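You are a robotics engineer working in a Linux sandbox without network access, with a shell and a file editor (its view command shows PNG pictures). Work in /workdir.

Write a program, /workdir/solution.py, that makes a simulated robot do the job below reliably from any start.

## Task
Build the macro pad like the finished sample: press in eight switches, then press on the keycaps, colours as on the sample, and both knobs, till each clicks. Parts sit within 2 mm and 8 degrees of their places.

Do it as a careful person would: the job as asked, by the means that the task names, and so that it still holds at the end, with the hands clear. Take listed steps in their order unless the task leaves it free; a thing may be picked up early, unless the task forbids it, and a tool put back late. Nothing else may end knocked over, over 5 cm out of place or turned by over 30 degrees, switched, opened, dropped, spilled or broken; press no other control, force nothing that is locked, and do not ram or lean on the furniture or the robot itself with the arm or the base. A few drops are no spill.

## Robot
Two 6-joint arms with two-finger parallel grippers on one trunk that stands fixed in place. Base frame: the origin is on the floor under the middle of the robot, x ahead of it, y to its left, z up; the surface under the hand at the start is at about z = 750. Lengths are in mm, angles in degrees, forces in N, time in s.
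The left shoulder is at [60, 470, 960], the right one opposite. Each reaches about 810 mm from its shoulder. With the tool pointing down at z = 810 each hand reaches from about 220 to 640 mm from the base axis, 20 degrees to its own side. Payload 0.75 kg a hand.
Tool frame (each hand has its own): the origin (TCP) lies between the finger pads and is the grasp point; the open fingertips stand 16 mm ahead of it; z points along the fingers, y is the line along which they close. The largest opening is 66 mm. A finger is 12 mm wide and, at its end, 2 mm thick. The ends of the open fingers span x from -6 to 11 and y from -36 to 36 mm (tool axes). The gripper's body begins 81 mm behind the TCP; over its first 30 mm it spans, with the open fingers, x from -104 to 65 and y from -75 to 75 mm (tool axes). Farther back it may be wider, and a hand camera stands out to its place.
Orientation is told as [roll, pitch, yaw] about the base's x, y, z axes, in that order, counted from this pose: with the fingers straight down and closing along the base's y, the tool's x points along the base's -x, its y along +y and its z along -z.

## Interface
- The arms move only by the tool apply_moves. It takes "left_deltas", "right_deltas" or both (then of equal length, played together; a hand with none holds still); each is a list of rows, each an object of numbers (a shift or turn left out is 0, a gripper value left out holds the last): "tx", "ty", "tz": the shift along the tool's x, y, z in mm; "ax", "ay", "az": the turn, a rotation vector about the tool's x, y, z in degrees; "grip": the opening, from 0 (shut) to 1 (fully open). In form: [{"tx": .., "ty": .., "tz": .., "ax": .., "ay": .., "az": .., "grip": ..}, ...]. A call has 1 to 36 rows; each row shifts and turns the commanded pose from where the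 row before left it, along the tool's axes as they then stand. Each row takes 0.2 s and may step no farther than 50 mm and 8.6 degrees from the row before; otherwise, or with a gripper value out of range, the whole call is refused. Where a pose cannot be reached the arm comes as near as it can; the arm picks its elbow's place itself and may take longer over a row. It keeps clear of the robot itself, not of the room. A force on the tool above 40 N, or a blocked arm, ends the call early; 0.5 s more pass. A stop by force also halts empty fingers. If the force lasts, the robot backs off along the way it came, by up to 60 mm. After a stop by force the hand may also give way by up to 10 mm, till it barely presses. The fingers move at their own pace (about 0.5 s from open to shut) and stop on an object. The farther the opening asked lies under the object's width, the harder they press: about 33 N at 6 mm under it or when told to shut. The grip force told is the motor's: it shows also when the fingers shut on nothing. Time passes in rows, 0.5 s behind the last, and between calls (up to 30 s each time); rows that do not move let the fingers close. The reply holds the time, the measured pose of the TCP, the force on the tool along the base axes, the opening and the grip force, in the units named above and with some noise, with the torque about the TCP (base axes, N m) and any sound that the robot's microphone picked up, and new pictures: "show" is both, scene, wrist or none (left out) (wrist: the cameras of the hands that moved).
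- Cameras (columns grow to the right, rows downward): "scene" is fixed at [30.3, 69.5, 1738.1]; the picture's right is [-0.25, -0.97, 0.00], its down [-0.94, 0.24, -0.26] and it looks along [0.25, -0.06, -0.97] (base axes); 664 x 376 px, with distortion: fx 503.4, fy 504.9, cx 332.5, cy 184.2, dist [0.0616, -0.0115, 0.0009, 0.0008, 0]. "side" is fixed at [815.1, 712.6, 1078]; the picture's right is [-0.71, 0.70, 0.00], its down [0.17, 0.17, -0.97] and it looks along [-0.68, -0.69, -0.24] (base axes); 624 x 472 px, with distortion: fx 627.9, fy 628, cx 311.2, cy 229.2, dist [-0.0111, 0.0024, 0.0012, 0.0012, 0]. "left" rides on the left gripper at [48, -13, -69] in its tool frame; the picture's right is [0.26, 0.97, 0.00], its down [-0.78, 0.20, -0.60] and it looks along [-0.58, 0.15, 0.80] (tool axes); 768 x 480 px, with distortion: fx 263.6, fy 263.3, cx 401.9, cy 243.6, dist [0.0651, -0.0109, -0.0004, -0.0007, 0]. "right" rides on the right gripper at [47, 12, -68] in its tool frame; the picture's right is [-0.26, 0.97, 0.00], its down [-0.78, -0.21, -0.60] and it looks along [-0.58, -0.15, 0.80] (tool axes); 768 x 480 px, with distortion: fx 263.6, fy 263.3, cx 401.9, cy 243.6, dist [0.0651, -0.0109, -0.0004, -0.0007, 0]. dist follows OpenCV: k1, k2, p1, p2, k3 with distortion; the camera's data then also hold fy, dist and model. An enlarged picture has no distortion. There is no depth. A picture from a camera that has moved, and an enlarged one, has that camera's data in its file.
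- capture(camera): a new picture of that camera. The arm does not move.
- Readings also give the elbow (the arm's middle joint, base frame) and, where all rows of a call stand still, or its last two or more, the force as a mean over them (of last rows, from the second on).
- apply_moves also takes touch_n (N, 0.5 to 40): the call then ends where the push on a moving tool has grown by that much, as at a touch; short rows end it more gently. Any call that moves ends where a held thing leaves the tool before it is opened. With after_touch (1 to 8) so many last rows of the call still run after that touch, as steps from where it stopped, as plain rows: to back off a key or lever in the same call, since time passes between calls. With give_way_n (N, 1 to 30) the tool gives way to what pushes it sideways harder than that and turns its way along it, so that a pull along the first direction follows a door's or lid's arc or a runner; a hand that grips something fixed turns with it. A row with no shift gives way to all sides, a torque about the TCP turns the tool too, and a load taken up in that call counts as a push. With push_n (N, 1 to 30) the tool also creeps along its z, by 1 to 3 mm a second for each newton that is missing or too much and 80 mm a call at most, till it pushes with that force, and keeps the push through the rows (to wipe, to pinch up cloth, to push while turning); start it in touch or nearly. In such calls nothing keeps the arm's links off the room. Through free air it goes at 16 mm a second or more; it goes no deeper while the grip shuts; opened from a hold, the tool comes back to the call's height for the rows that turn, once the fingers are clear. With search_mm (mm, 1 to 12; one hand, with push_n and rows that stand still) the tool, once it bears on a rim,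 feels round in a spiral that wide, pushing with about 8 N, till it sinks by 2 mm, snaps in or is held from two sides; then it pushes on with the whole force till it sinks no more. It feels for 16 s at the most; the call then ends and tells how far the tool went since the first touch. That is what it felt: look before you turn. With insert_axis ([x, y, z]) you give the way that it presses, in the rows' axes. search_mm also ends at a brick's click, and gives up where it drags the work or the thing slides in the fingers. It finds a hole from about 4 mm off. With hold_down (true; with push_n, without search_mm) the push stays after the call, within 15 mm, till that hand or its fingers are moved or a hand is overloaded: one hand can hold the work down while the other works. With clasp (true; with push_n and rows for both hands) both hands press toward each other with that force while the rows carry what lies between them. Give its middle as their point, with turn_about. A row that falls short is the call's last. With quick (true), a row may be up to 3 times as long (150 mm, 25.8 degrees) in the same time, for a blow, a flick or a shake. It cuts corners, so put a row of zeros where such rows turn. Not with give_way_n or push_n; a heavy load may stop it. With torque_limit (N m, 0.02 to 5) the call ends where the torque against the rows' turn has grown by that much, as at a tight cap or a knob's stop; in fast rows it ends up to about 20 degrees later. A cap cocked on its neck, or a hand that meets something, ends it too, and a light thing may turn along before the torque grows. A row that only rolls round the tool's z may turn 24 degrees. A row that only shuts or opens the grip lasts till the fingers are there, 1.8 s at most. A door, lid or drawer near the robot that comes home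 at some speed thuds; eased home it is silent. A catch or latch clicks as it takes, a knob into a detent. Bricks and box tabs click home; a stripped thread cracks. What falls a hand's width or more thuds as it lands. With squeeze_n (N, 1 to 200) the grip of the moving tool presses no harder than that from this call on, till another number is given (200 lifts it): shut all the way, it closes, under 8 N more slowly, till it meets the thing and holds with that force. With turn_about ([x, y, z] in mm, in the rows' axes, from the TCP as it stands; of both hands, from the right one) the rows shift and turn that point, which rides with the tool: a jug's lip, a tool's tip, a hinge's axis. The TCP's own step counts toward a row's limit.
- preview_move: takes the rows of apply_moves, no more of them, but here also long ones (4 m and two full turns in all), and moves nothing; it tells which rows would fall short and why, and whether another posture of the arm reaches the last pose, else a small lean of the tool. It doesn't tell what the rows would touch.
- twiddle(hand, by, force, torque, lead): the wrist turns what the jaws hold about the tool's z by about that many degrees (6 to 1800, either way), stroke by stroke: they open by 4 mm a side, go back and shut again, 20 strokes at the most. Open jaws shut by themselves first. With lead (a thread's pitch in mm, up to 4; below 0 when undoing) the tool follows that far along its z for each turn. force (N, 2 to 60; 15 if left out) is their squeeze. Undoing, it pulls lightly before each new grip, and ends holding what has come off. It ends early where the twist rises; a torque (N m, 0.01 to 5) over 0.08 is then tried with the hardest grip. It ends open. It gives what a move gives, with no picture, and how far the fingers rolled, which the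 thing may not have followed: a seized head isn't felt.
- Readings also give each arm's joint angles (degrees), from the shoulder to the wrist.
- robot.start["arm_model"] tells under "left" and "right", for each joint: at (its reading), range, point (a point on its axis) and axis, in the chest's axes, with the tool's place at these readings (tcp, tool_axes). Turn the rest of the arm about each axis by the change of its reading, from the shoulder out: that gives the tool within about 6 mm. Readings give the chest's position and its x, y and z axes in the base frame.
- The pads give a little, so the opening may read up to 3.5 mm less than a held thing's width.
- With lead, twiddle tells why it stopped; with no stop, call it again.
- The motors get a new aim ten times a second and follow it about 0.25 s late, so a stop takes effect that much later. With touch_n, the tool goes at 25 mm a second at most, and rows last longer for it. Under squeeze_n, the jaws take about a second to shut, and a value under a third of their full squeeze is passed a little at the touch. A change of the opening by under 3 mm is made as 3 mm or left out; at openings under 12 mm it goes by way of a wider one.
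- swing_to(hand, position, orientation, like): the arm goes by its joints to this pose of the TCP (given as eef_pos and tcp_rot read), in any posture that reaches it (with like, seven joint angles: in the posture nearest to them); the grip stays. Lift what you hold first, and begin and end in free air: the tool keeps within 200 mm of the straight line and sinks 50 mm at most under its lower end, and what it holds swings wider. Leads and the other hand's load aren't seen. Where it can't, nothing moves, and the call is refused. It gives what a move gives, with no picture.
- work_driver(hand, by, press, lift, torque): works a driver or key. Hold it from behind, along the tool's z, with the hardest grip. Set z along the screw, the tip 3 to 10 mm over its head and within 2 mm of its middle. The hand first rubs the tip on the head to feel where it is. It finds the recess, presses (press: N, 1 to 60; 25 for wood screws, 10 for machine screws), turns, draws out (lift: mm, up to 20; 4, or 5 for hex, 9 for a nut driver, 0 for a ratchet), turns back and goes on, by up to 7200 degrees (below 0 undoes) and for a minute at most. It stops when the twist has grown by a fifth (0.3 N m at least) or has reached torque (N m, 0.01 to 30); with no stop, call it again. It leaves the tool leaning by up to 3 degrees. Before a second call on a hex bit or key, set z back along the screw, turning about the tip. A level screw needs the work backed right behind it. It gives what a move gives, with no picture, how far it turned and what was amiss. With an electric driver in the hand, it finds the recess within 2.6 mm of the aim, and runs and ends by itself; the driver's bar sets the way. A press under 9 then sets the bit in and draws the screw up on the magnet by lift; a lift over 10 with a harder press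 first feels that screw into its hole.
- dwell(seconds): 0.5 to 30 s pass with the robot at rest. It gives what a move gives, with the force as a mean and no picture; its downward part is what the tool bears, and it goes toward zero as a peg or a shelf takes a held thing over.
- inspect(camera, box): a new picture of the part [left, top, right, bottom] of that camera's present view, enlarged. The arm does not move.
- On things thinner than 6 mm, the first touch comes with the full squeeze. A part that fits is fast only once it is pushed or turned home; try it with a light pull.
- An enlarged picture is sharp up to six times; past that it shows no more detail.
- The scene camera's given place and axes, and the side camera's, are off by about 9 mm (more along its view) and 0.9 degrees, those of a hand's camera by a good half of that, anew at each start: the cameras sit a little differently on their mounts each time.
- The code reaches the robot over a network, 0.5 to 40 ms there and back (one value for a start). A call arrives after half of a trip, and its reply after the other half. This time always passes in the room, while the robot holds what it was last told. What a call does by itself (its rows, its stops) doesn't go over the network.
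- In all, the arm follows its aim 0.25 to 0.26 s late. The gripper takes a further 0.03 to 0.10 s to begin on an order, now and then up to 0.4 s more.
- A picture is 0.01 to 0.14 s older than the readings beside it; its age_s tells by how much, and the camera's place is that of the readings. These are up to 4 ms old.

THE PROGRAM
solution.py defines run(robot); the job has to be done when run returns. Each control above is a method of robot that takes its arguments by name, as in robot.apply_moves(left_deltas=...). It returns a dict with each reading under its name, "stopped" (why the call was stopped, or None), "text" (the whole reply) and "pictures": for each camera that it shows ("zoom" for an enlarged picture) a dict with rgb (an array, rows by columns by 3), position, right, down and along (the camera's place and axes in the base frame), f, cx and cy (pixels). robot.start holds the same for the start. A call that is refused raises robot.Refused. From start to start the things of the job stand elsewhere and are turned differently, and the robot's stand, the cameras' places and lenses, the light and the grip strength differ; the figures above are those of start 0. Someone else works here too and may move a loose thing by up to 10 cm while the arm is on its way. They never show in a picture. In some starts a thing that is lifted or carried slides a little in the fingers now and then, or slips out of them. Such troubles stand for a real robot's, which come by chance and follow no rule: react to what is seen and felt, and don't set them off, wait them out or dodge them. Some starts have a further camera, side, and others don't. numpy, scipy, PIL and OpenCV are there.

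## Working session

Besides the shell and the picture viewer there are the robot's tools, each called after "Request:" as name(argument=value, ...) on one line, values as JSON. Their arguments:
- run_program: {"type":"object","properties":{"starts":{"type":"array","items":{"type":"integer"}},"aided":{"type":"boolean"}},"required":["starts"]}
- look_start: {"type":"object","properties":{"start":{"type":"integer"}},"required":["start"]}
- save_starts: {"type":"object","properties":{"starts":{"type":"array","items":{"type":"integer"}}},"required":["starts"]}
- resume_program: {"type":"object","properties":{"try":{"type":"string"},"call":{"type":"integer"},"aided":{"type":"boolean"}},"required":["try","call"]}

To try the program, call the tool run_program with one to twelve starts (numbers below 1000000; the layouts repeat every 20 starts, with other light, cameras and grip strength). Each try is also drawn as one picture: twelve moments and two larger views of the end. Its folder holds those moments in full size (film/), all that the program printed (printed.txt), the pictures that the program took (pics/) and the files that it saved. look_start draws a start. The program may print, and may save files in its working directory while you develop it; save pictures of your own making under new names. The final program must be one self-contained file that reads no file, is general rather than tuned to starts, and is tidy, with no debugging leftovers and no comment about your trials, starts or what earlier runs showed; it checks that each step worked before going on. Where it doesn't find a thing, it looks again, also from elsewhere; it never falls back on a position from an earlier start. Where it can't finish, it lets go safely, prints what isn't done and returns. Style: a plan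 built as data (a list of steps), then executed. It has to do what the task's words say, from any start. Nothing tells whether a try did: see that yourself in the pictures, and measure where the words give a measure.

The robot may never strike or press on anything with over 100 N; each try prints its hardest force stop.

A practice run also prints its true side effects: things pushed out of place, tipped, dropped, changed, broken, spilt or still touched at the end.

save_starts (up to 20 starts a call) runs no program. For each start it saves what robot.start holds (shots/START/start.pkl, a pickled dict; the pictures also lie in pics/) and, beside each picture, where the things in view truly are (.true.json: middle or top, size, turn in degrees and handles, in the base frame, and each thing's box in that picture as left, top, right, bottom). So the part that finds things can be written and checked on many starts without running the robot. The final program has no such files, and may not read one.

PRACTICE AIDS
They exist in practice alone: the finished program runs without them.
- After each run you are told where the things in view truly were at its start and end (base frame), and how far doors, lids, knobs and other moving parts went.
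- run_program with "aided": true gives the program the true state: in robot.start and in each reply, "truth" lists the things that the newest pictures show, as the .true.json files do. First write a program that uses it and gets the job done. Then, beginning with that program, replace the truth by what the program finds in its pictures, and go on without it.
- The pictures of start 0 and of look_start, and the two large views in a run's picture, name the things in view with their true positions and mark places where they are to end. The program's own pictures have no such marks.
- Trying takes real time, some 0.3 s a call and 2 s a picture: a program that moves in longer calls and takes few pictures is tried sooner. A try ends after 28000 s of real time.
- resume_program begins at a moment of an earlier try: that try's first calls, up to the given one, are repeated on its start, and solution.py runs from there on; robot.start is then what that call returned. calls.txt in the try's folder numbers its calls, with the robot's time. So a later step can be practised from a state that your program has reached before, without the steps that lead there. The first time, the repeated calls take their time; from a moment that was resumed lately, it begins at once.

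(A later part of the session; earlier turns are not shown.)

View /workdir/dev/o.png

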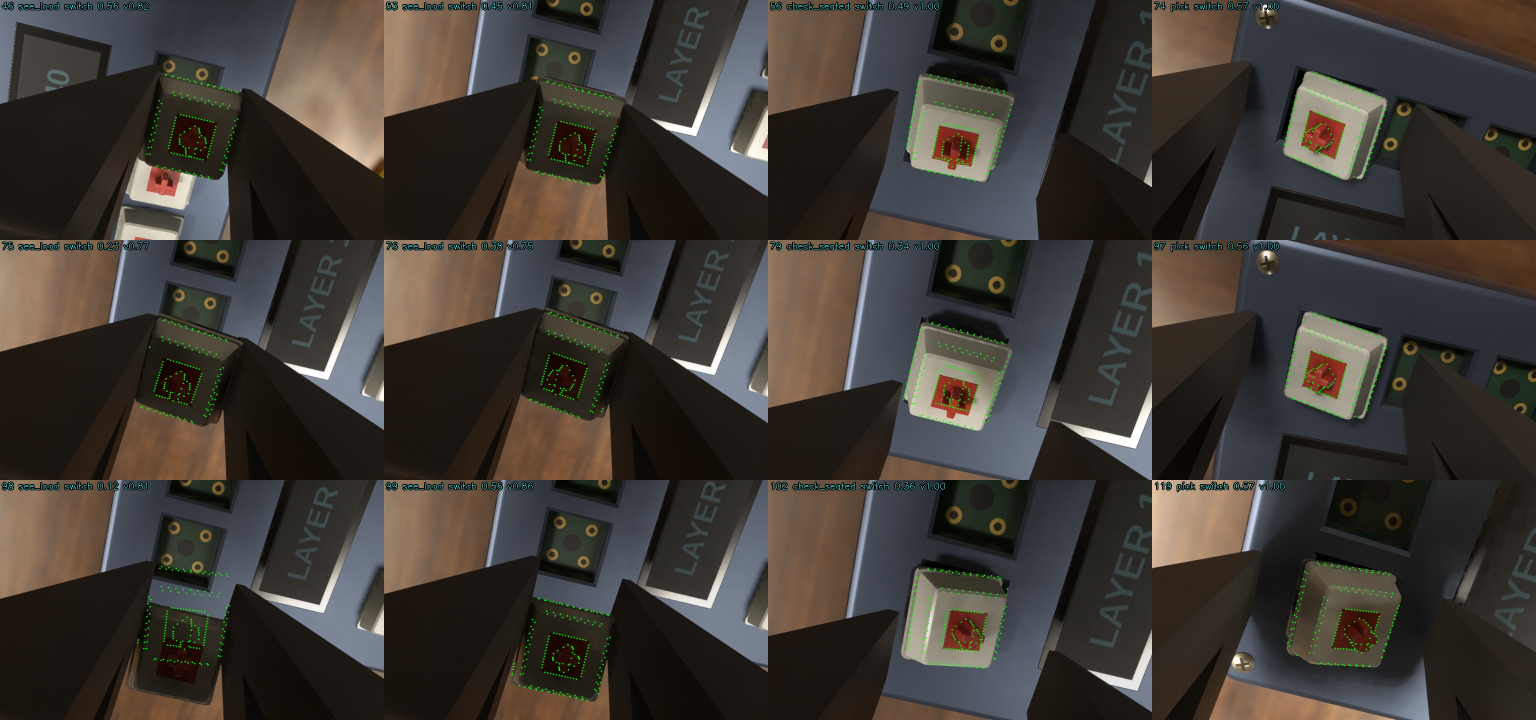

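```bash
cd /workdir && wc -l src/*.py dev/*.py && cat src/10_base.py src/20_shapes.py
```

```text
   105 src/10_base.py
   164 src/20_shapes.py
   172 src/30_fit.py
   183 src/35_find.py
   204 src/40_chain.py
   286 src/50_arm.py
   125 src/60_grasp.py
   325 src/70_bench.py
   386 src/80_job.py
    10 dev/a1.py
     7 dev/a2.py
     4 dev/build.py
    17 dev/core.py
    20 dev/dbg.py
     3 dev/ed.py
    83 dev/exp1.py
    29 dev/exp10.py
    20 dev/exp11.py
    25 dev/exp12.py
    20 dev/exp2.py
    16 dev/exp3.py
    24 dev/exp4.py
    19 dev/exp5.py
    22 dev/exp6.py
    64 dev/exp7.py
    29 dev/exp8.py
    17 dev/exp9.py
   127 dev/explib.py
    16 dev/g1.py
    30 dev/g2.py
    31 dev/g3.py
    38 dev/g4.py
    30 dev/g5.py
    17 dev/g6.py
    34 dev/g7.py
    76 dev/ident.py
    22 dev/k1.py
    26 dev/k2.py
    13 dev/k3.py
    18 dev/k4.py
    58 dev/lib0.py
     9 dev/m2.py
    10 dev/m3.py
    11 dev/mont.py
    19 dev/p1.py
     9 dev/p2.py
    36 dev/p3.py
     6 dev/p4.py
    15 dev/p5.py
    29 dev/plot.py
    26 dev/r1.py
    31 dev/settle.py
    10 dev/sm.py
    11 dev/sm2.py
    11 dev/summ.py
    10 dev/sv.py
    17 dev/t1.py
    24 dev/t2.py
    17 dev/t3.py
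    18 dev/t4.py
     6 dev/t5.py
    27 dev/t6.py
    24 dev/t_fall.py
    31 dev/t_fall2.py
    11 dev/t_fall3.py
    20 dev/t_fall4.py
    87 dev/trace.py
    11 dev/u1.py
    13 dev/u2.py
  3464 total
import contextlib
import itertools
from dataclasses import dataclass, field

import cv2
import numpy as np
from scipy.spatial import ConvexHull
from scipy.spatial.transform import Rotation


class Trouble(Exception):
    """Something didn't go as planned."""


class Lost(Trouble):
    """A thing wasn't found where it was looked for."""


class Unreachable(Trouble):
    """The arm can't take a pose."""


# ---------------------------------------------------------------- geometry

UP = np.array([0.0, 0.0, 1.0])
TOOL_DOWN = np.diag([-1.0, 1.0, -1.0])


def unit(v):
    v = np.asarray(v, float)
    return v / (np.linalg.norm(v, axis=-1, keepdims=True) + 1e-12)


def rot(degrees):
    """Rotation matrix of a rotation vector."""
    return cv2.Rodrigues(np.radians(np.asarray(degrees, float)))[0]


def rotvec(R):
    return Rotation.from_matrix(R[:3, :3]).as_rotvec(degrees=True)


def rot_between(a, b):
    """The smallest rotation that takes direction a to direction b."""
    axis = np.cross(a, b)
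    return rot(unit(axis) * np.degrees(np.arctan2(np.linalg.norm(axis), np.dot(a, b))))


def angle(a, b):
    return float(np.degrees(np.arccos(np.clip(unit(a) @ unit(b), -1, 1))))


def pose(p=(0, 0, 0), R=None):
    T = np.eye(4)
    T[:3, 3] = p
    if R is not None:
        T[:3, :3] = R
    return T


def flat_pose(p, yaw=0.0):
    return pose(p, rot([0, 0, yaw]))


def inv(T):
    return pose(-T[:3, :3].T @ T[:3, 3], T[:3, :3].T)


def apply(T, points):
    return np.asarray(points, float) @ T[:3, :3].T + T[:3, 3]


def shifted(T, d):
    return pose(T[:3, 3] + d, T[:3, :3])


def gap(A, B):
    """Shift (mm) and turn (degrees) that take pose A to pose B, in their common frame."""
    return np.r_[B[:3, 3] - A[:3, 3], rotvec(B[:3, :3] @ A[:3, :3].T)]


def moved(T, d):
    return pose(T[:3, 3] + d[:3], rot(d[3:]) @ T[:3, :3])


def between(A, B, share):
    return moved(A, share * gap(A, B))


def yaw_of(T):
    return float(np.degrees(np.arctan2(T[1, 0], T[0, 0])))


def wrap(degrees, period=360):
    return (degrees + period / 2) % period - period / 2


def box_corners(*spans):
    return np.array(list(itertools.product(*spans)), float)


def norm(v):
    return float(np.linalg.norm(v))


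# ---------------------------------------------------------------- shapes of the things (mm)

DESK = 750.0
PLATE_HEIGHT = 18.0
CASE_HALF = np.array([64.0, 46.0])
PITCH = 19.05
KEYS = [np.array([-45.0 + PITCH * i, y]) for y in (-27.0, 27.0) for i in range(4)]
SHAFTS = [np.array([45.0, y]) for y in (-24.0, 24.0)]
ANY, BRIGHT, DARK, RED, BLUE = range(5)  # how the inner side of an edge differs from the outer one


def stands(T):
    """Whether a part is upright, or at most leans."""
    return angle(T[:3, 2], UP) < 42


def ring(half, radius, z, centre=(0, 0), steps=5):
    """Corners of a rounded rectangle, anticlockwise."""
    t = np.radians(np.arange(4)[:, None] * 90 + np.linspace(0, 90, steps)).ravel()
    corner = np.repeat([[1, 1], [-1, 1], [-1, -1], [1, -1]], steps, 0) * (np.asarray(half) - radius)
    return np.c_[corner + radius * np.c_[np.cos(t), np.sin(t)] + centre, np.full(len(t), z)]


def circle(radius, z, centre=(0, 0), steps=32):
    t = np.arange(steps) * 2 * np.pi / steps
    return np.c_[radius * np.c_[np.cos(t), np.sin(t)] + centre, np.full(steps, z)]


def edges(loop, kind=ANY, step=1.0, margin=0.0):
    """Samples along a closed loop. Each row: point, tangent, kind of edge."""
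    span = np.roll(loop, -1, 0) - loop
    length = np.linalg.norm(span, axis=1)
    keep = length > 2 * margin + 0.25
    loop, span, length = loop[keep], span[keep], length[keep]
    count = np.maximum(1, np.round((length - 2 * margin) / step)).astype(int)
    side = np.repeat(np.arange(len(loop)), count)
    share = (np.arange(len(side)) - (np.cumsum(count) - count)[side] + 0.5) / count[side]
    tangent = unit(span)[side]
    along = margin + share * (length[side] - 2 * margin)
    return np.c_[loop[side] + tangent * along[:, None], tangent, np.full(len(side), kind)]


class Solid:
    """A convex body."""

    def __init__(self, *loops):
        self.corners = np.vstack(loops)
        self.planes = np.unique(ConvexHull(self.corners).equations.round(4), axis=0)

    def hides(self, points, eye, margin):
        """Which points have this body, grown by margin, between them and the eye."""
        depth = margin - self.planes[:, 3] - points @ self.planes[:, :3].T
        rate = (eye - points) @ self.planes[:, :3].T
        cut = depth / np.where(abs(rate) < 1e-9, 1e-9, rate)
        return np.where(rate < 0, cut, 0).max(1) < np.where(rate > 0, cut, 1).min(1)

    def distance(self, points):
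        """About how far the points lie outside."""
        return (points @ self.planes[:, :3].T + self.planes[:, 3]).max(-1)

    def outline(self, eye, step=1.0):
        """Edge samples along the silhouette, anticlockwise as seen from the eye."""
        axes = rot_between(UP, unit(eye - self.corners.mean(0)))
        rays = (self.corners - eye) @ axes
        flat = (1000 * rays[:, :2] / -rays[:, 2:]).astype(np.float32)
        return edges(self.corners[cv2.convexHull(flat, returnPoints=False).ravel()], ANY, step)


@dataclass(eq=False)
class Shape:
    name: str
    solids: list  # the bodies that it is made of
    creases: np.ndarray  # edge samples that are fixed on it
    outlined: list = field(default_factory=list)  # the bodies whose silhouettes count as edges
    lowest: float = -np.inf  # edges below this z don't count
    fallen: np.ndarray = None  # the creases that count instead if it doesn't stand upright

    def __post_init__(self):
        self.corners = np.vstack([s.corners for s in self.solids])
        self.hull = Solid(self.corners)
        self.height = self.corners[:, 2].max()
        self.centre = (self.corners.min(0) + self.corners.max(0)) / 2

    def hides(self, points, eye, margin):
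        return np.any([s.hides(points, eye, margin) for s in self.solids], axis=0)

    def samples(self, T, eye):
        """The edge samples, in its own frame, that an eye sees if it is at the pose T."""
        eye = apply(inv(T), eye)
        creases, outlined = (self.creases, self.outlined) if self.fallen is None or stands(T) \
            else (self.fallen, self.solids)
        rows = np.vstack([creases] + [s.outline(eye) for s in outlined])
        rows = rows[rows[:, 2] > self.lowest]
        return rows[~self.hides(rows[:, :3], eye, -0.08)]


def make_switch():
    base = Solid(ring(6.3, 0.8, 0.0), ring(6.85, 0.8, 0.9), ring(6.95, 0.5, 5.0))
    flange = Solid(ring(7.8, 0.8, 5.0), ring(7.8, 0.8, 6.0))
    top = Solid(ring(7.35, 0.8, 6.0), ring(6.5, 1.0, 11.15), ring(6.08, 0.8, 11.58))
    bars = [Solid(ring(h, 0.1, 11.6, steps=2), ring(h, 0.1, 15.17, steps=2)) for h in ((2.0, 0.66), (0.66, 2.0))]
    creases = np.vstack([
        edges(ring(3.32, 0, 11.6), RED, 0.5, 0.4),
        edges(ring(6.08, 0.8, 11.58), BRIGHT, 1.2, 0.3),
        edges(ring(6.5, 1.0, 11.15), ANY, 1.2, 0.3),
        edges(ring(7.8, 0.8, 6.0), ANY, 1.0, 0.3),
        edges(ring(7.8, 0.8, 5.0), BRIGHT, 1.2, 0.3)])
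    fallen = np.vstack([edges(ring(6.3, 0.8, 0.0), ANY, 1.5, 0.3), edges(ring(7.8, 0.8, 5.0), BRIGHT, 0.4, 0.3)])
    return Shape("switch", [base, flange, top] + bars, creases, bars, fallen=fallen)


def make_cap():
    body = Solid(ring(9.0, 1.08, 0.0), ring(8.82, 1.08, 2.47), ring(7.25, 1.95, 10.87))
    top = edges(ring(7.25, 1.95, 10.87))
    rim = np.vstack([edges(ring(7.8, 0.4, 0.0)[::-1], DARK), edges(ring(9.0, 1.08, 0.0), ANY, 2.0)])
    return Shape("cap", [body], top, [body], fallen=np.vstack([top, rim]))


def make_knob():
    body = Solid(circle(9.5, 0.0), circle(10.0, 0.6), circle(10.0, 15.0), circle(9.04, 16.0))
    top = np.vstack([edges(circle(9.04, 16.0, steps=48)), edges(circle(10.0, 15.0))])
    bore = np.vstack([edges(circle(9.4, -0.01, steps=48)), edges(circle(4.15, 0.0), ANY, 0.4)])
    return Shape("knob", [body], top, [body], fallen=np.vstack([top, bore]))


def make_case():
    """Its origin is the middle of the plate's top; x points to the knobs' end."""
    body = Solid(ring(CASE_HALF, 4.0, -PLATE_HEIGHT), ring(CASE_HALF, 4.0, -0.8), ring(CASE_HALF - 0.8, 3.5, -0.01))
    shafts = [Solid(circle(3.0, 0.0, c, 12), circle(3.0, 11.6, c, 12), circle(2.4, 12.0, c, 12)) for c in SHAFTS]
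    creases = [edges(ring((35.0, 10.0), 0, 0.0, (-16.42, 0)), ANY, 2.0, 1.0),
               edges(ring(CASE_HALF - 0.3, 4.0, -0.35), BLUE, 4.0, 1.0)]
    creases += [edges(ring(7.75, 0, 0.0, c), DARK, 2.2, 1.0) for c in KEYS]
    creases += [edges(circle(5.5, 1.5, c, 16), ANY, 3.0) for c in SHAFTS]
    creases += [edges(circle(1.95, 0.05, (x, y), 8), ANY, 3.0) for x in (-59.55, 59.55) for y in (-41.5, 41.5)]
    return Shape("case", [body] + shafts, np.vstack(creases))


def make_sample():
    """The case with all its caps and knobs on."""
    tops = [Solid(apply(seat, shape.corners)) for shape in (CAP, KNOB) for seat in SEATS[shape]]
    return Shape("sample", CASE.solids + tops, CASE.creases[CASE.creases[:, 6] != DARK],
                 [top for top in tops if top.corners[:, 0].max() > 40])


SWITCH, CAP, KNOB, CASE = make_switch(), make_cap(), make_knob(), make_case()
SEATS = {SWITCH: [pose([*c, -5.0]) for c in KEYS], CAP: [pose([*c, 5.3]) for c in KEYS],
         KNOB: [pose([*c, 2.0]) for c in SHAFTS]}
SAMPLE = make_sample()
PLATE = Shape("plate", CASE.solids[:1], CASE.creases)


def finger(side, opening):
    """The last 14 mm of one finger, in the tool's frame."""
    tip = np.array([[7.85, 0, 16], [7.85, 1.53, 16], [-2.14, 1.53, 16], [-2.14, 0, 16]])
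    slope = np.array([[0.15, 0.09, -1], [0.19, 0.46, -1], [-0.34, 0.46, -1], [-0.34, 0.09, -1]])
    return (np.vstack([tip, tip + 45 * slope]) + [0, opening / 2 - 0.09, 0]) * [1, side, 1]


def make_fingers(opening):
    """Both fingers, in the tool's frame. Only their ends have edges, as they bulge farther up."""
    bodies = [Solid(finger(side, opening)) for side in (-1, 1)]
    return Shape("fingers", bodies, np.zeros((0, 7)), bodies, lowest=2.0)
```

```bash
cd /workdir && cat src/30_fit.py src/35_find.py
```

```text
# ---------------------------------------------------------------- fitting shapes to pictures

CONTRAST = np.array([[0, 0, 0], [0.58, 0.58, 0.58], [-0.58, -0.58, -0.58], [0.82, -0.41, -0.41], [-0.71, 0, 0.71]])


class View:
    """An undistorted picture together with the believed pose of its camera."""

    def __init__(self, picture, camera):
        self.rgb = picture["rgb"]
        self.f = picture["f"]
        self.centre = np.array([picture["cx"], picture["cy"]])
        self.camera = camera
        self.soft = cv2.GaussianBlur(np.sqrt(self.rgb.astype(np.float32) + 6), (0, 0), 0.8)

    def reduced(self, point, scale):
        """The same view with no more than so many pixels per mm at a point."""
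        share = scale / self.scale(point)
        if share > 0.9:
            return self
        rgb = cv2.resize(self.rgb, None, fx=share, fy=share, interpolation=cv2.INTER_AREA)
        cx, cy = (self.centre + 0.5) * share - 0.5
        return View({"rgb": rgb, "f": self.f * share, "cx": cx, "cy": cy}, self.camera)

    @property
    def eye(self):
        return self.camera[:3, 3]

    def project(self, points):
        p = apply(inv(self.camera), points)
        return p[..., :2] / np.maximum(p[..., 2:], 1.0) * self.f + self.centre

    def rays(self, pixels):
        flat = (np.asarray(pixels, float) - self.centre) / self.f
        return np.concatenate([flat, np.ones_like(flat[..., :1])], -1) @ self.camera[:3, :3].T

    def on_level(self, pixels, z):
        """Where the pixels' rays meet the height z."""
        rays = self.rays(pixels)
        return self.eye + rays * (z - self.eye[2]) / np.minimum(rays[..., 2:], -1e-3)

    def inside(self, pixels, margin=2):
        size = np.array(self.rgb.shape[1::-1])
        return np.all((pixels > margin) & (pixels < size - 1 - margin), axis=-1)

    def scale(self, point):
        """Pixels per mm at a point."""
        return self.f / max(apply(inv(self.camera), point)[2], 1.0)

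    def read(self, pixels, image=None):
        pixels = pixels.astype(np.float32)
        image = self.soft if image is None else image
        return cv2.remap(image, pixels[..., 0], pixels[..., 1], cv2.INTER_LINEAR, borderMode=cv2.BORDER_REPLICATE)

    def covered(self, points, blockers, margin=0.6):
        """Which points lie behind one of the (shape, pose) pairs."""
        hidden = np.zeros(len(points), bool)
        for shape, T in blockers:
            back = inv(T)
            hidden |= shape.hides(apply(back, points), apply(back, self.eye), margin)
        return hidden


class Edges:
    """The picture's edge strength across each visible edge sample of a shape at a pose."""

    def __init__(self, view, shape, T, reach, blockers=()):
        rows = shape.samples(T, view.eye)
        self.total = len(rows)
        points = apply(T, rows[:, :3])
        pixels = view.project(points)
        keep = view.inside(pixels, 3) & ~view.covered(points, blockers)
        self.rows, self.points, self.pixels = rows[keep], points[keep], pixels[keep]
        self.view, self.reach = view, int(np.ceil(reach))
        if len(self.rows) < 8:
            raise Lost(f"too little of the {shape.name} is in view")
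        tangent = unit(view.project(self.points + 0.1 * self.rows[:, 3:6] @ T[:3, :3].T) - self.pixels)
        self.normal = np.c_[-tangent[:, 1], tangent[:, 0]]
        across = np.arange(-self.reach - 2, self.reach + 3)
        line = self.pixels[:, None] + across[:, None] * self.normal[:, None]
        profile = sum(view.read(line + k * tangent[:, None]) for k in (-1.5, 0, 1.5)) / 3
        step = profile[:, :-2] - profile[:, 2:]
        kind = self.rows[:, 6].astype(int)
        signed = np.maximum(np.einsum("nsc,nc->ns", step, CONTRAST[kind]), 0)
        self.strength = np.where((kind == ANY)[:, None], np.linalg.norm(step, axis=2), signed)
        self.strength *= view.inside(line[:, 1:-1], 0)

    def jacobian(self, points, pivot):
        """Pixels across each edge per mm and per degree (about the pivot) of the shape's motion."""
        axes = self.view.camera[:3, :3]
        p = (points - self.view.eye) @ axes
        pull = np.c_[self.normal, -(self.normal * p[:, :2]).sum(1) / p[:, 2]] * self.view.f / p[:, 2:]
        pull = pull @ axes.T
        return np.c_[pull, np.radians(np.cross(points - pivot, pull))]

    def peaks(self, count=4, floor=0.3):
        """Offsets and strengths of the strongest edges across each sample."""
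        a, b, c = self.strength[:, :-2], self.strength[:, 1:-1], self.strength[:, 2:]
        height = np.where((b >= a) & (b > c) & (b > floor), b, 0)
        offset = np.arange(-self.reach, self.reach + 1) + 0.5 * (a - c) / np.minimum(a - 2 * b + c, -1e-6)
        best = np.argsort(-height, axis=1)[:, :count]
        return np.take_along_axis(offset, best, 1), np.take_along_axis(height, best, 1)

    def votes(self, offsets, blur):
        """How well edges are met if the samples move by these offsets (one row of them for each guess)."""
        place, height = self.peaks(6)
        grid = np.arange(-self.reach - 1, self.reach + 2)
        near = np.exp(-0.5 * ((grid[:, None] - place[:, None]) / blur) ** 2)
        merit = (near * (height / (height + 1.0))[:, None]).max(2)
        merit[:, [0, -1]] = 0
        index = np.clip(np.rint(offsets).astype(int) + self.reach + 1, 0, len(grid) - 1)
        return merit[np.arange(len(merit)), index].mean(-1)


@dataclass
class Fit:
    pose: np.ndarray
    score: float  # share of the visible edge samples that lie on an edge of the picture
    visible: float  # share of the edge samples that nothing else hides
    spread: np.ndarray  # covariance of shift and turn about the shape's centre


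def information(shift, turn, axes=np.eye(3)):
    """Inverse covariance of a pose, from its standard deviations along the given axes."""
    result = np.zeros((6, 6))
    result[:3, :3] = axes @ np.diag(1 / (np.ones(3) * shift) ** 2) @ axes.T
    result[3:, 3:] = axes @ np.diag(1 / (np.ones(3) * turn) ** 2) @ axes.T
    return result


def refine(view, shape, T, prior, info, blockers=(), reaches=(6, 3, 2)):
    """Pull the shape onto the picture's edges, held near the prior pose by the information matrix."""
    middle = pose(shape.centre)
    for reach in reaches:
        seen = Edges(view, shape, T, reach + 1, blockers)
        place, height = seen.peaks()
        merit = height / (height + 0.7)
        index = np.arange(len(place))
        for width in np.geomspace(0.7 * reach, max(0.3 * reach, 0.7), 4):
            points = apply(T, seen.rows[:, :3])
            miss = place - ((view.project(points) - seen.pixels) * seen.normal).sum(1)[:, None]
            weight = merit / (1 + (miss / width) ** 2) ** 2
            pick = weight.argmax(1)
            miss, weight = miss[index, pick], weight[index, pick]
            J = seen.jacobian(points, apply(T, shape.centre))
            noise = max(width, 0.8) ** 2
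            H = J.T @ (J * weight[:, None]) / noise + info
            pull = J.T @ (weight * miss) / noise + info @ gap(T @ middle, prior @ middle)
            T = moved(T @ middle, np.linalg.solve(H, pull)) @ inv(middle)
    hit = (merit[index, pick] > 0) * np.exp(-0.5 * (miss / 0.8) ** 2) * np.sqrt(merit[index, pick])
    return Fit(T, float(hit.mean()), len(hit) / seen.total, np.linalg.inv(H))


def locate(view, shape, guess, info, blockers=(), reach=4.0, tries=3, prior=None):
    """Search up to reach mm around the guess, then refine the best few places."""
    pivot = apply(guess, shape.centre)
    scale = view.scale(pivot)
    span = max(reach * scale, 3.0)
    seen = Edges(view, shape, guess, 1.42 * span, blockers)
    pitch = max(1.0, span / 14)
    steps = np.arange(-np.ceil(span / pitch), np.ceil(span / pitch) + 1) * pitch
    shifts = np.stack(np.meshgrid(steps, steps), -1)
    score = seen.votes(shifts @ seen.normal.T, max(1.5, pitch)).astype(np.float32)
    tops = np.argwhere(score == cv2.dilate(score, np.ones((3, 3))))
    tops = sorted(tops, key=lambda ij: -score[tuple(ij)])[:tries]
    fits = []
    for ij in tops:
        start = shifted(guess, view.camera[:3, :2] @ shifts[tuple(ij)] / scale)
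        fits.append(refine(view, shape, start, guess if prior is None else prior, info, blockers))
    return max(fits, key=lambda fit: fit.score)


# ---------------------------------------------------------------- finding things in pictures

SURE = {SWITCH: 0.5, CAP: 0.63, KNOB: 0.63}  # the score from which on a fit tells what the thing is
SURE_FALLEN = {SWITCH: 0.58, CAP: 0.66, KNOB: 0.66}
RESTING_TILTS = {SWITCH: (80, 104, 139, 180), CAP: (101, 180), KNOB: (90, 180)}


class Map:
    """A view redrawn as if from straight above, true to scale at one level. Rows run along x, columns along y."""

    def __init__(self, view, centre, half, scale):
        x, y = (np.arange(-h, h, 1 / scale) for h in half)
        self.points = np.stack(np.meshgrid(x, y, [0.0], indexing="ij"), -1)[:, :, 0] + centre
        self.scale = scale
        view = view.reduced(centre, 1.4 * scale)
        pixels = view.project(self.points)
        self.valid = view.inside(pixels, 1)
        self.rgb = view.read(pixels, view.rgb).astype(np.float32)

    def offsets(self, half):
        """The x and y (mm) of the cells of a square filter."""
        steps = np.arange(-int(half * self.scale), int(half * self.scale) + 1) / self.scale
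        return np.stack(np.meshgrid(steps, steps, indexing="ij"), -1)

    def mean(self, image, mask):
        """The image's mean under a mask, for each place of the mask."""
        return cv2.filter2D(image, -1, (mask / mask.sum()).astype(np.float32), borderType=cv2.BORDER_REPLICATE)

    def peaks(self, merit, floor, spacing):
        """The cells where the merit is highest within spacing mm, best first."""
        size = 2 * int(spacing * self.scale) + 1
        tops = (merit == cv2.dilate(merit, np.ones((size, size)))) & (merit > floor) & self.valid
        return sorted(map(tuple, np.argwhere(tops)), key=lambda cell: -merit[cell])


def pad_guesses(view, centre):
    """Rough poses of whatever has a pad's blue rim."""
    top = Map(view, np.r_[centre[:2], DESK + PLATE_HEIGHT], (260, 340), 0.5)
    blueness = np.clip(np.log((top.rgb[..., 2] + 8) / (top.rgb[..., 0] + 8)), -0.4, 0.3) * top.valid
    yaws = np.arange(0, 180, 6)
    merits = []
    for yaw in yaws:
        beyond = (abs(top.offsets(100) @ rot([0, 0, yaw])[:2, :2]) - CASE_HALF).max(-1)
        merits.append(top.mean(blueness, abs(beyond + 4) < 4) - top.mean(blueness, abs(beyond - 10) < 6))
    merits = np.array(merits)
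    return [flat_pose(top.points[cell], yaws[merits[:, cell[0], cell[1]].argmax()])
            for cell in top.peaks(merits.max(0), 0.2, 40)[:4]]


def fit_pad(view, shape, guesses, blockers=(), reach=12.0):
    """Coarse to fine, so that the camera's pose may be some degrees off."""
    centre = guesses[0][:3, 3]
    coarse = view.reduced(centre, 1.0)
    fit = max((locate(coarse, shape, guess, information([15, 15, 8], [4, 4, 8]), blockers, reach) for guess in guesses),
              key=lambda f: f.score)
    return unslipped(view, shape, fit, blockers)


def unslipped(view, shape, fit, blockers):
    """Refine a pad's fit, trying also one key's pitch to either side, where many of its edges match as well."""
    coarse = view.reduced(fit.pose[:3, 3], 2.0)
    starts = [fit.pose @ pose([shift, 0, 0]) for shift in (0, -PITCH, PITCH)]
    fit = max((refine(coarse, shape, T, T, information(10, 5), blockers) for T in starts), key=lambda f: f.score)
    return refine(view, shape, fit.pose, fit.pose, information(10, 5), blockers)


def tones(rgb):
    """Redness, blueness and brightness, on scales on which shading and wood grain are small."""
    r, g, b = np.moveaxis(np.log(np.asarray(rgb, np.float32) + 12), -1, 0)
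    return np.stack([r - g, 0.7 * (b - g), 0.35 * np.maximum(r, g)], -1)


def spots(view, centre, half, level=DESK + 9):
    """Places where something of a part's size, and not dark, stands out from all around it; the clearest first."""
    top = Map(view, np.r_[centre[:2], level], half, 1.0)
    image = tones(top.rgb)
    sharp, smooth = cv2.GaussianBlur(image, (0, 0), 0.9), cv2.GaussianBlur(image, (0, 0), 2.4)
    contrasts = []
    for direction in np.radians(np.arange(0, 360, 36)):
        step = np.float32([[1, 0, 19 * np.cos(direction)], [0, 1, 19 * np.sin(direction)]])
        difference = sharp - cv2.warpAffine(smooth, step, smooth.shape[1::-1], borderMode=cv2.BORDER_REPLICATE)
        contrasts.append(np.linalg.norm(difference, axis=-1))
    light = np.clip(1 + (sharp[..., 2] - np.median(sharp[top.valid, 2]) + 0.1) / 0.15, 0, 1)
    merit = top.mean(np.sort(contrasts, axis=0)[1:4].mean(0) * light, np.linalg.norm(top.offsets(7), axis=-1) < 7)
    merit = cv2.GaussianBlur(merit, (0, 0), 2.0)
    return [(top.points[cell], merit[cell]) for cell in top.peaks(merit, 0.09, 9)]


def upright(shape, point):
    """Poses of a part that stands with its middle at a point, at every turn that looks different."""
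    return [flat_pose(point - shape.centre, yaw) for yaw in ([0] if shape is KNOB else [0, 30, 60])]


def tumbled(shape, view, point, floor):
    """Poses of a part that is seen at a point and lies on its side or upside down."""
    poses = []
    for tilt in RESTING_TILTS[shape]:
        period = 360 if tilt < 180 else 1 if shape is KNOB else 90
        for yaw in range(0, period, 15 if shape is KNOB else 30):
            R = rot([0, 0, yaw]) @ rot([tilt, 0, 0])
            height = ((shape.centre - shape.corners) @ R[2]).max()
            poses.append(pose(view.on_level(view.project(point), floor + height) - R @ shape.centre, R))
    return poses


def tilted(shape, T, degrees, ways):
    """The pose tilted about the part's middle in so many directions."""
    turns = [rot([0, 0, yaw]) @ [degrees, 0, 0] for yaw in np.arange(ways) * 360 / ways]
    return [moved(T @ pose(shape.centre), np.r_[0, 0, 0, turn]) @ pose(-shape.centre) for turn in turns]


def fit_part(view, shape, guesses, blockers=(), reach=6.0, depths=(0,), slack=(2.0, 6.0)):
    """The best fit from several guesses, each tried at several depths. The slack is in height and in tilt."""
    centre = apply(guesses[0], shape.centre)
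    coarse = view.reduced(centre, 3.0)
    held = information([10, 10, 0.5 * slack[0]], [0.5 * slack[1], 0.5 * slack[1], 15])
    loose = information([10, 10, 2 * slack[0]], [slack[1], slack[1], 15])
    fits = [locate(coarse, shape, shifted(guess, depth * unit(centre - view.eye)), held, blockers, reach, 2)
            for guess in guesses for depth in depths]
    fits = sorted(fits, key=lambda f: -f.score)[:3]
    for finer in dict.fromkeys([view.reduced(centre, 6.0), view]):
        fits = [refine(finer, shape, fit.pose, fit.pose, loose, blockers) for fit in fits]
    return max(fits, key=lambda f: f.score)


def face(view, T, height, half=5.0):
    """The colours on a square in the middle of a part's top, 0.25 mm apart."""
    steps = np.arange(-half, half + 0.1, 0.25)
    points = np.stack(np.meshgrid(steps, steps, [height]), -1)[:, :, 0]
    return view.read(view.project(apply(T, points)), view.rgb)


def hue(view, T):
    """The colour of a cap, whatever its brightness: near zero for white, else of length one."""
    tone = tones(np.median(face(view, T, CAP.height if stands(T) else CAP.centre[2]), axis=(0, 1)))[:2]
    return tone / max(norm(tone), 0.45)


def hue_if_seen(view, T, blockers):
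    """A cap's hue; not a number if its top is hidden."""
    corners = apply(T, ring(5.0, 0, CAP.height, steps=1))
    hidden = view.covered(corners, blockers, 2).any() or not view.inside(view.project(corners)).all()
    return np.full(2, np.nan) if hidden else hue(view, T)


def lettering(view, T):
    """How strongly thin strokes show on a cap's top."""
    grey = cv2.GaussianBlur(np.log(face(view, T, CAP.height, 5.5).mean(-1, dtype=np.float32) + 20), (0, 0), 1.0)
    closed, opened = (cv2.morphologyEx(grey, way, np.ones((7, 7))) for way in (cv2.MORPH_CLOSE, cv2.MORPH_OPEN))
    return np.percentile(closed - opened, 96) if stands(T) else 0.0


def margin(shape, fit):
    """By how much a fit is better than those that other things get."""
    return fit.score - (SURE if stands(fit.pose) else SURE_FALLEN)[shape] - max(0.0, 0.75 - fit.visible)


def identify(view, point, floor, blockers, astray=(), reach=7.0):
    """The shape and the fit that best explain what is seen at a point. The shapes that are astray may have fallen."""
    def guesses(shape, lift):
        return upright(shape, view.on_level(view.project(point), floor + lift + shape.centre[2]))

    fits = {shape: fit_part(view, shape, guesses(shape, 2), blockers, reach, (-3, 3) if shape is KNOB else (0,))
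            for shape in SURE}
    if max(margin(*item) for item in fits.items()) < 0.06:
        for shape in [shape for shape in fits if fits[shape].score > 0.25]:
            leaning = [T for guess in guesses(shape, 4) for T in tilted(shape, guess, 22, 6)]
            other = fit_part(view, shape, leaning, blockers, reach, slack=(2, 12))
            fits[shape] = max(fits[shape], other, key=lambda fit: fit.score)
    found = list(fits.items())
    if max(margin(*item) for item in found) < 0.12:
        found += [(shape, fit_part(view, shape, tumbled(shape, view, point, floor), blockers, reach + 1, slack=(2, 8)))
                  for shape in astray]
    return max(found, key=lambda item: margin(*item))


def roughness(top, radius):
    """For each cell of a map, how much the most striking feature within the radius stands out."""
    image = cv2.GaussianBlur(tones(top.rgb), (0, 0), 1.5 * top.scale)
    detail = np.linalg.norm(image - cv2.GaussianBlur(image, (0, 0), 6 * top.scale), axis=-1)
    dark = image[..., 2] < np.median(image[top.valid, 2]) - 0.25
    detail[dark | ~top.valid] = 1
    return cv2.dilate(detail, (np.linalg.norm(top.offsets(radius), axis=-1) <= radius).astype(np.uint8))
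```

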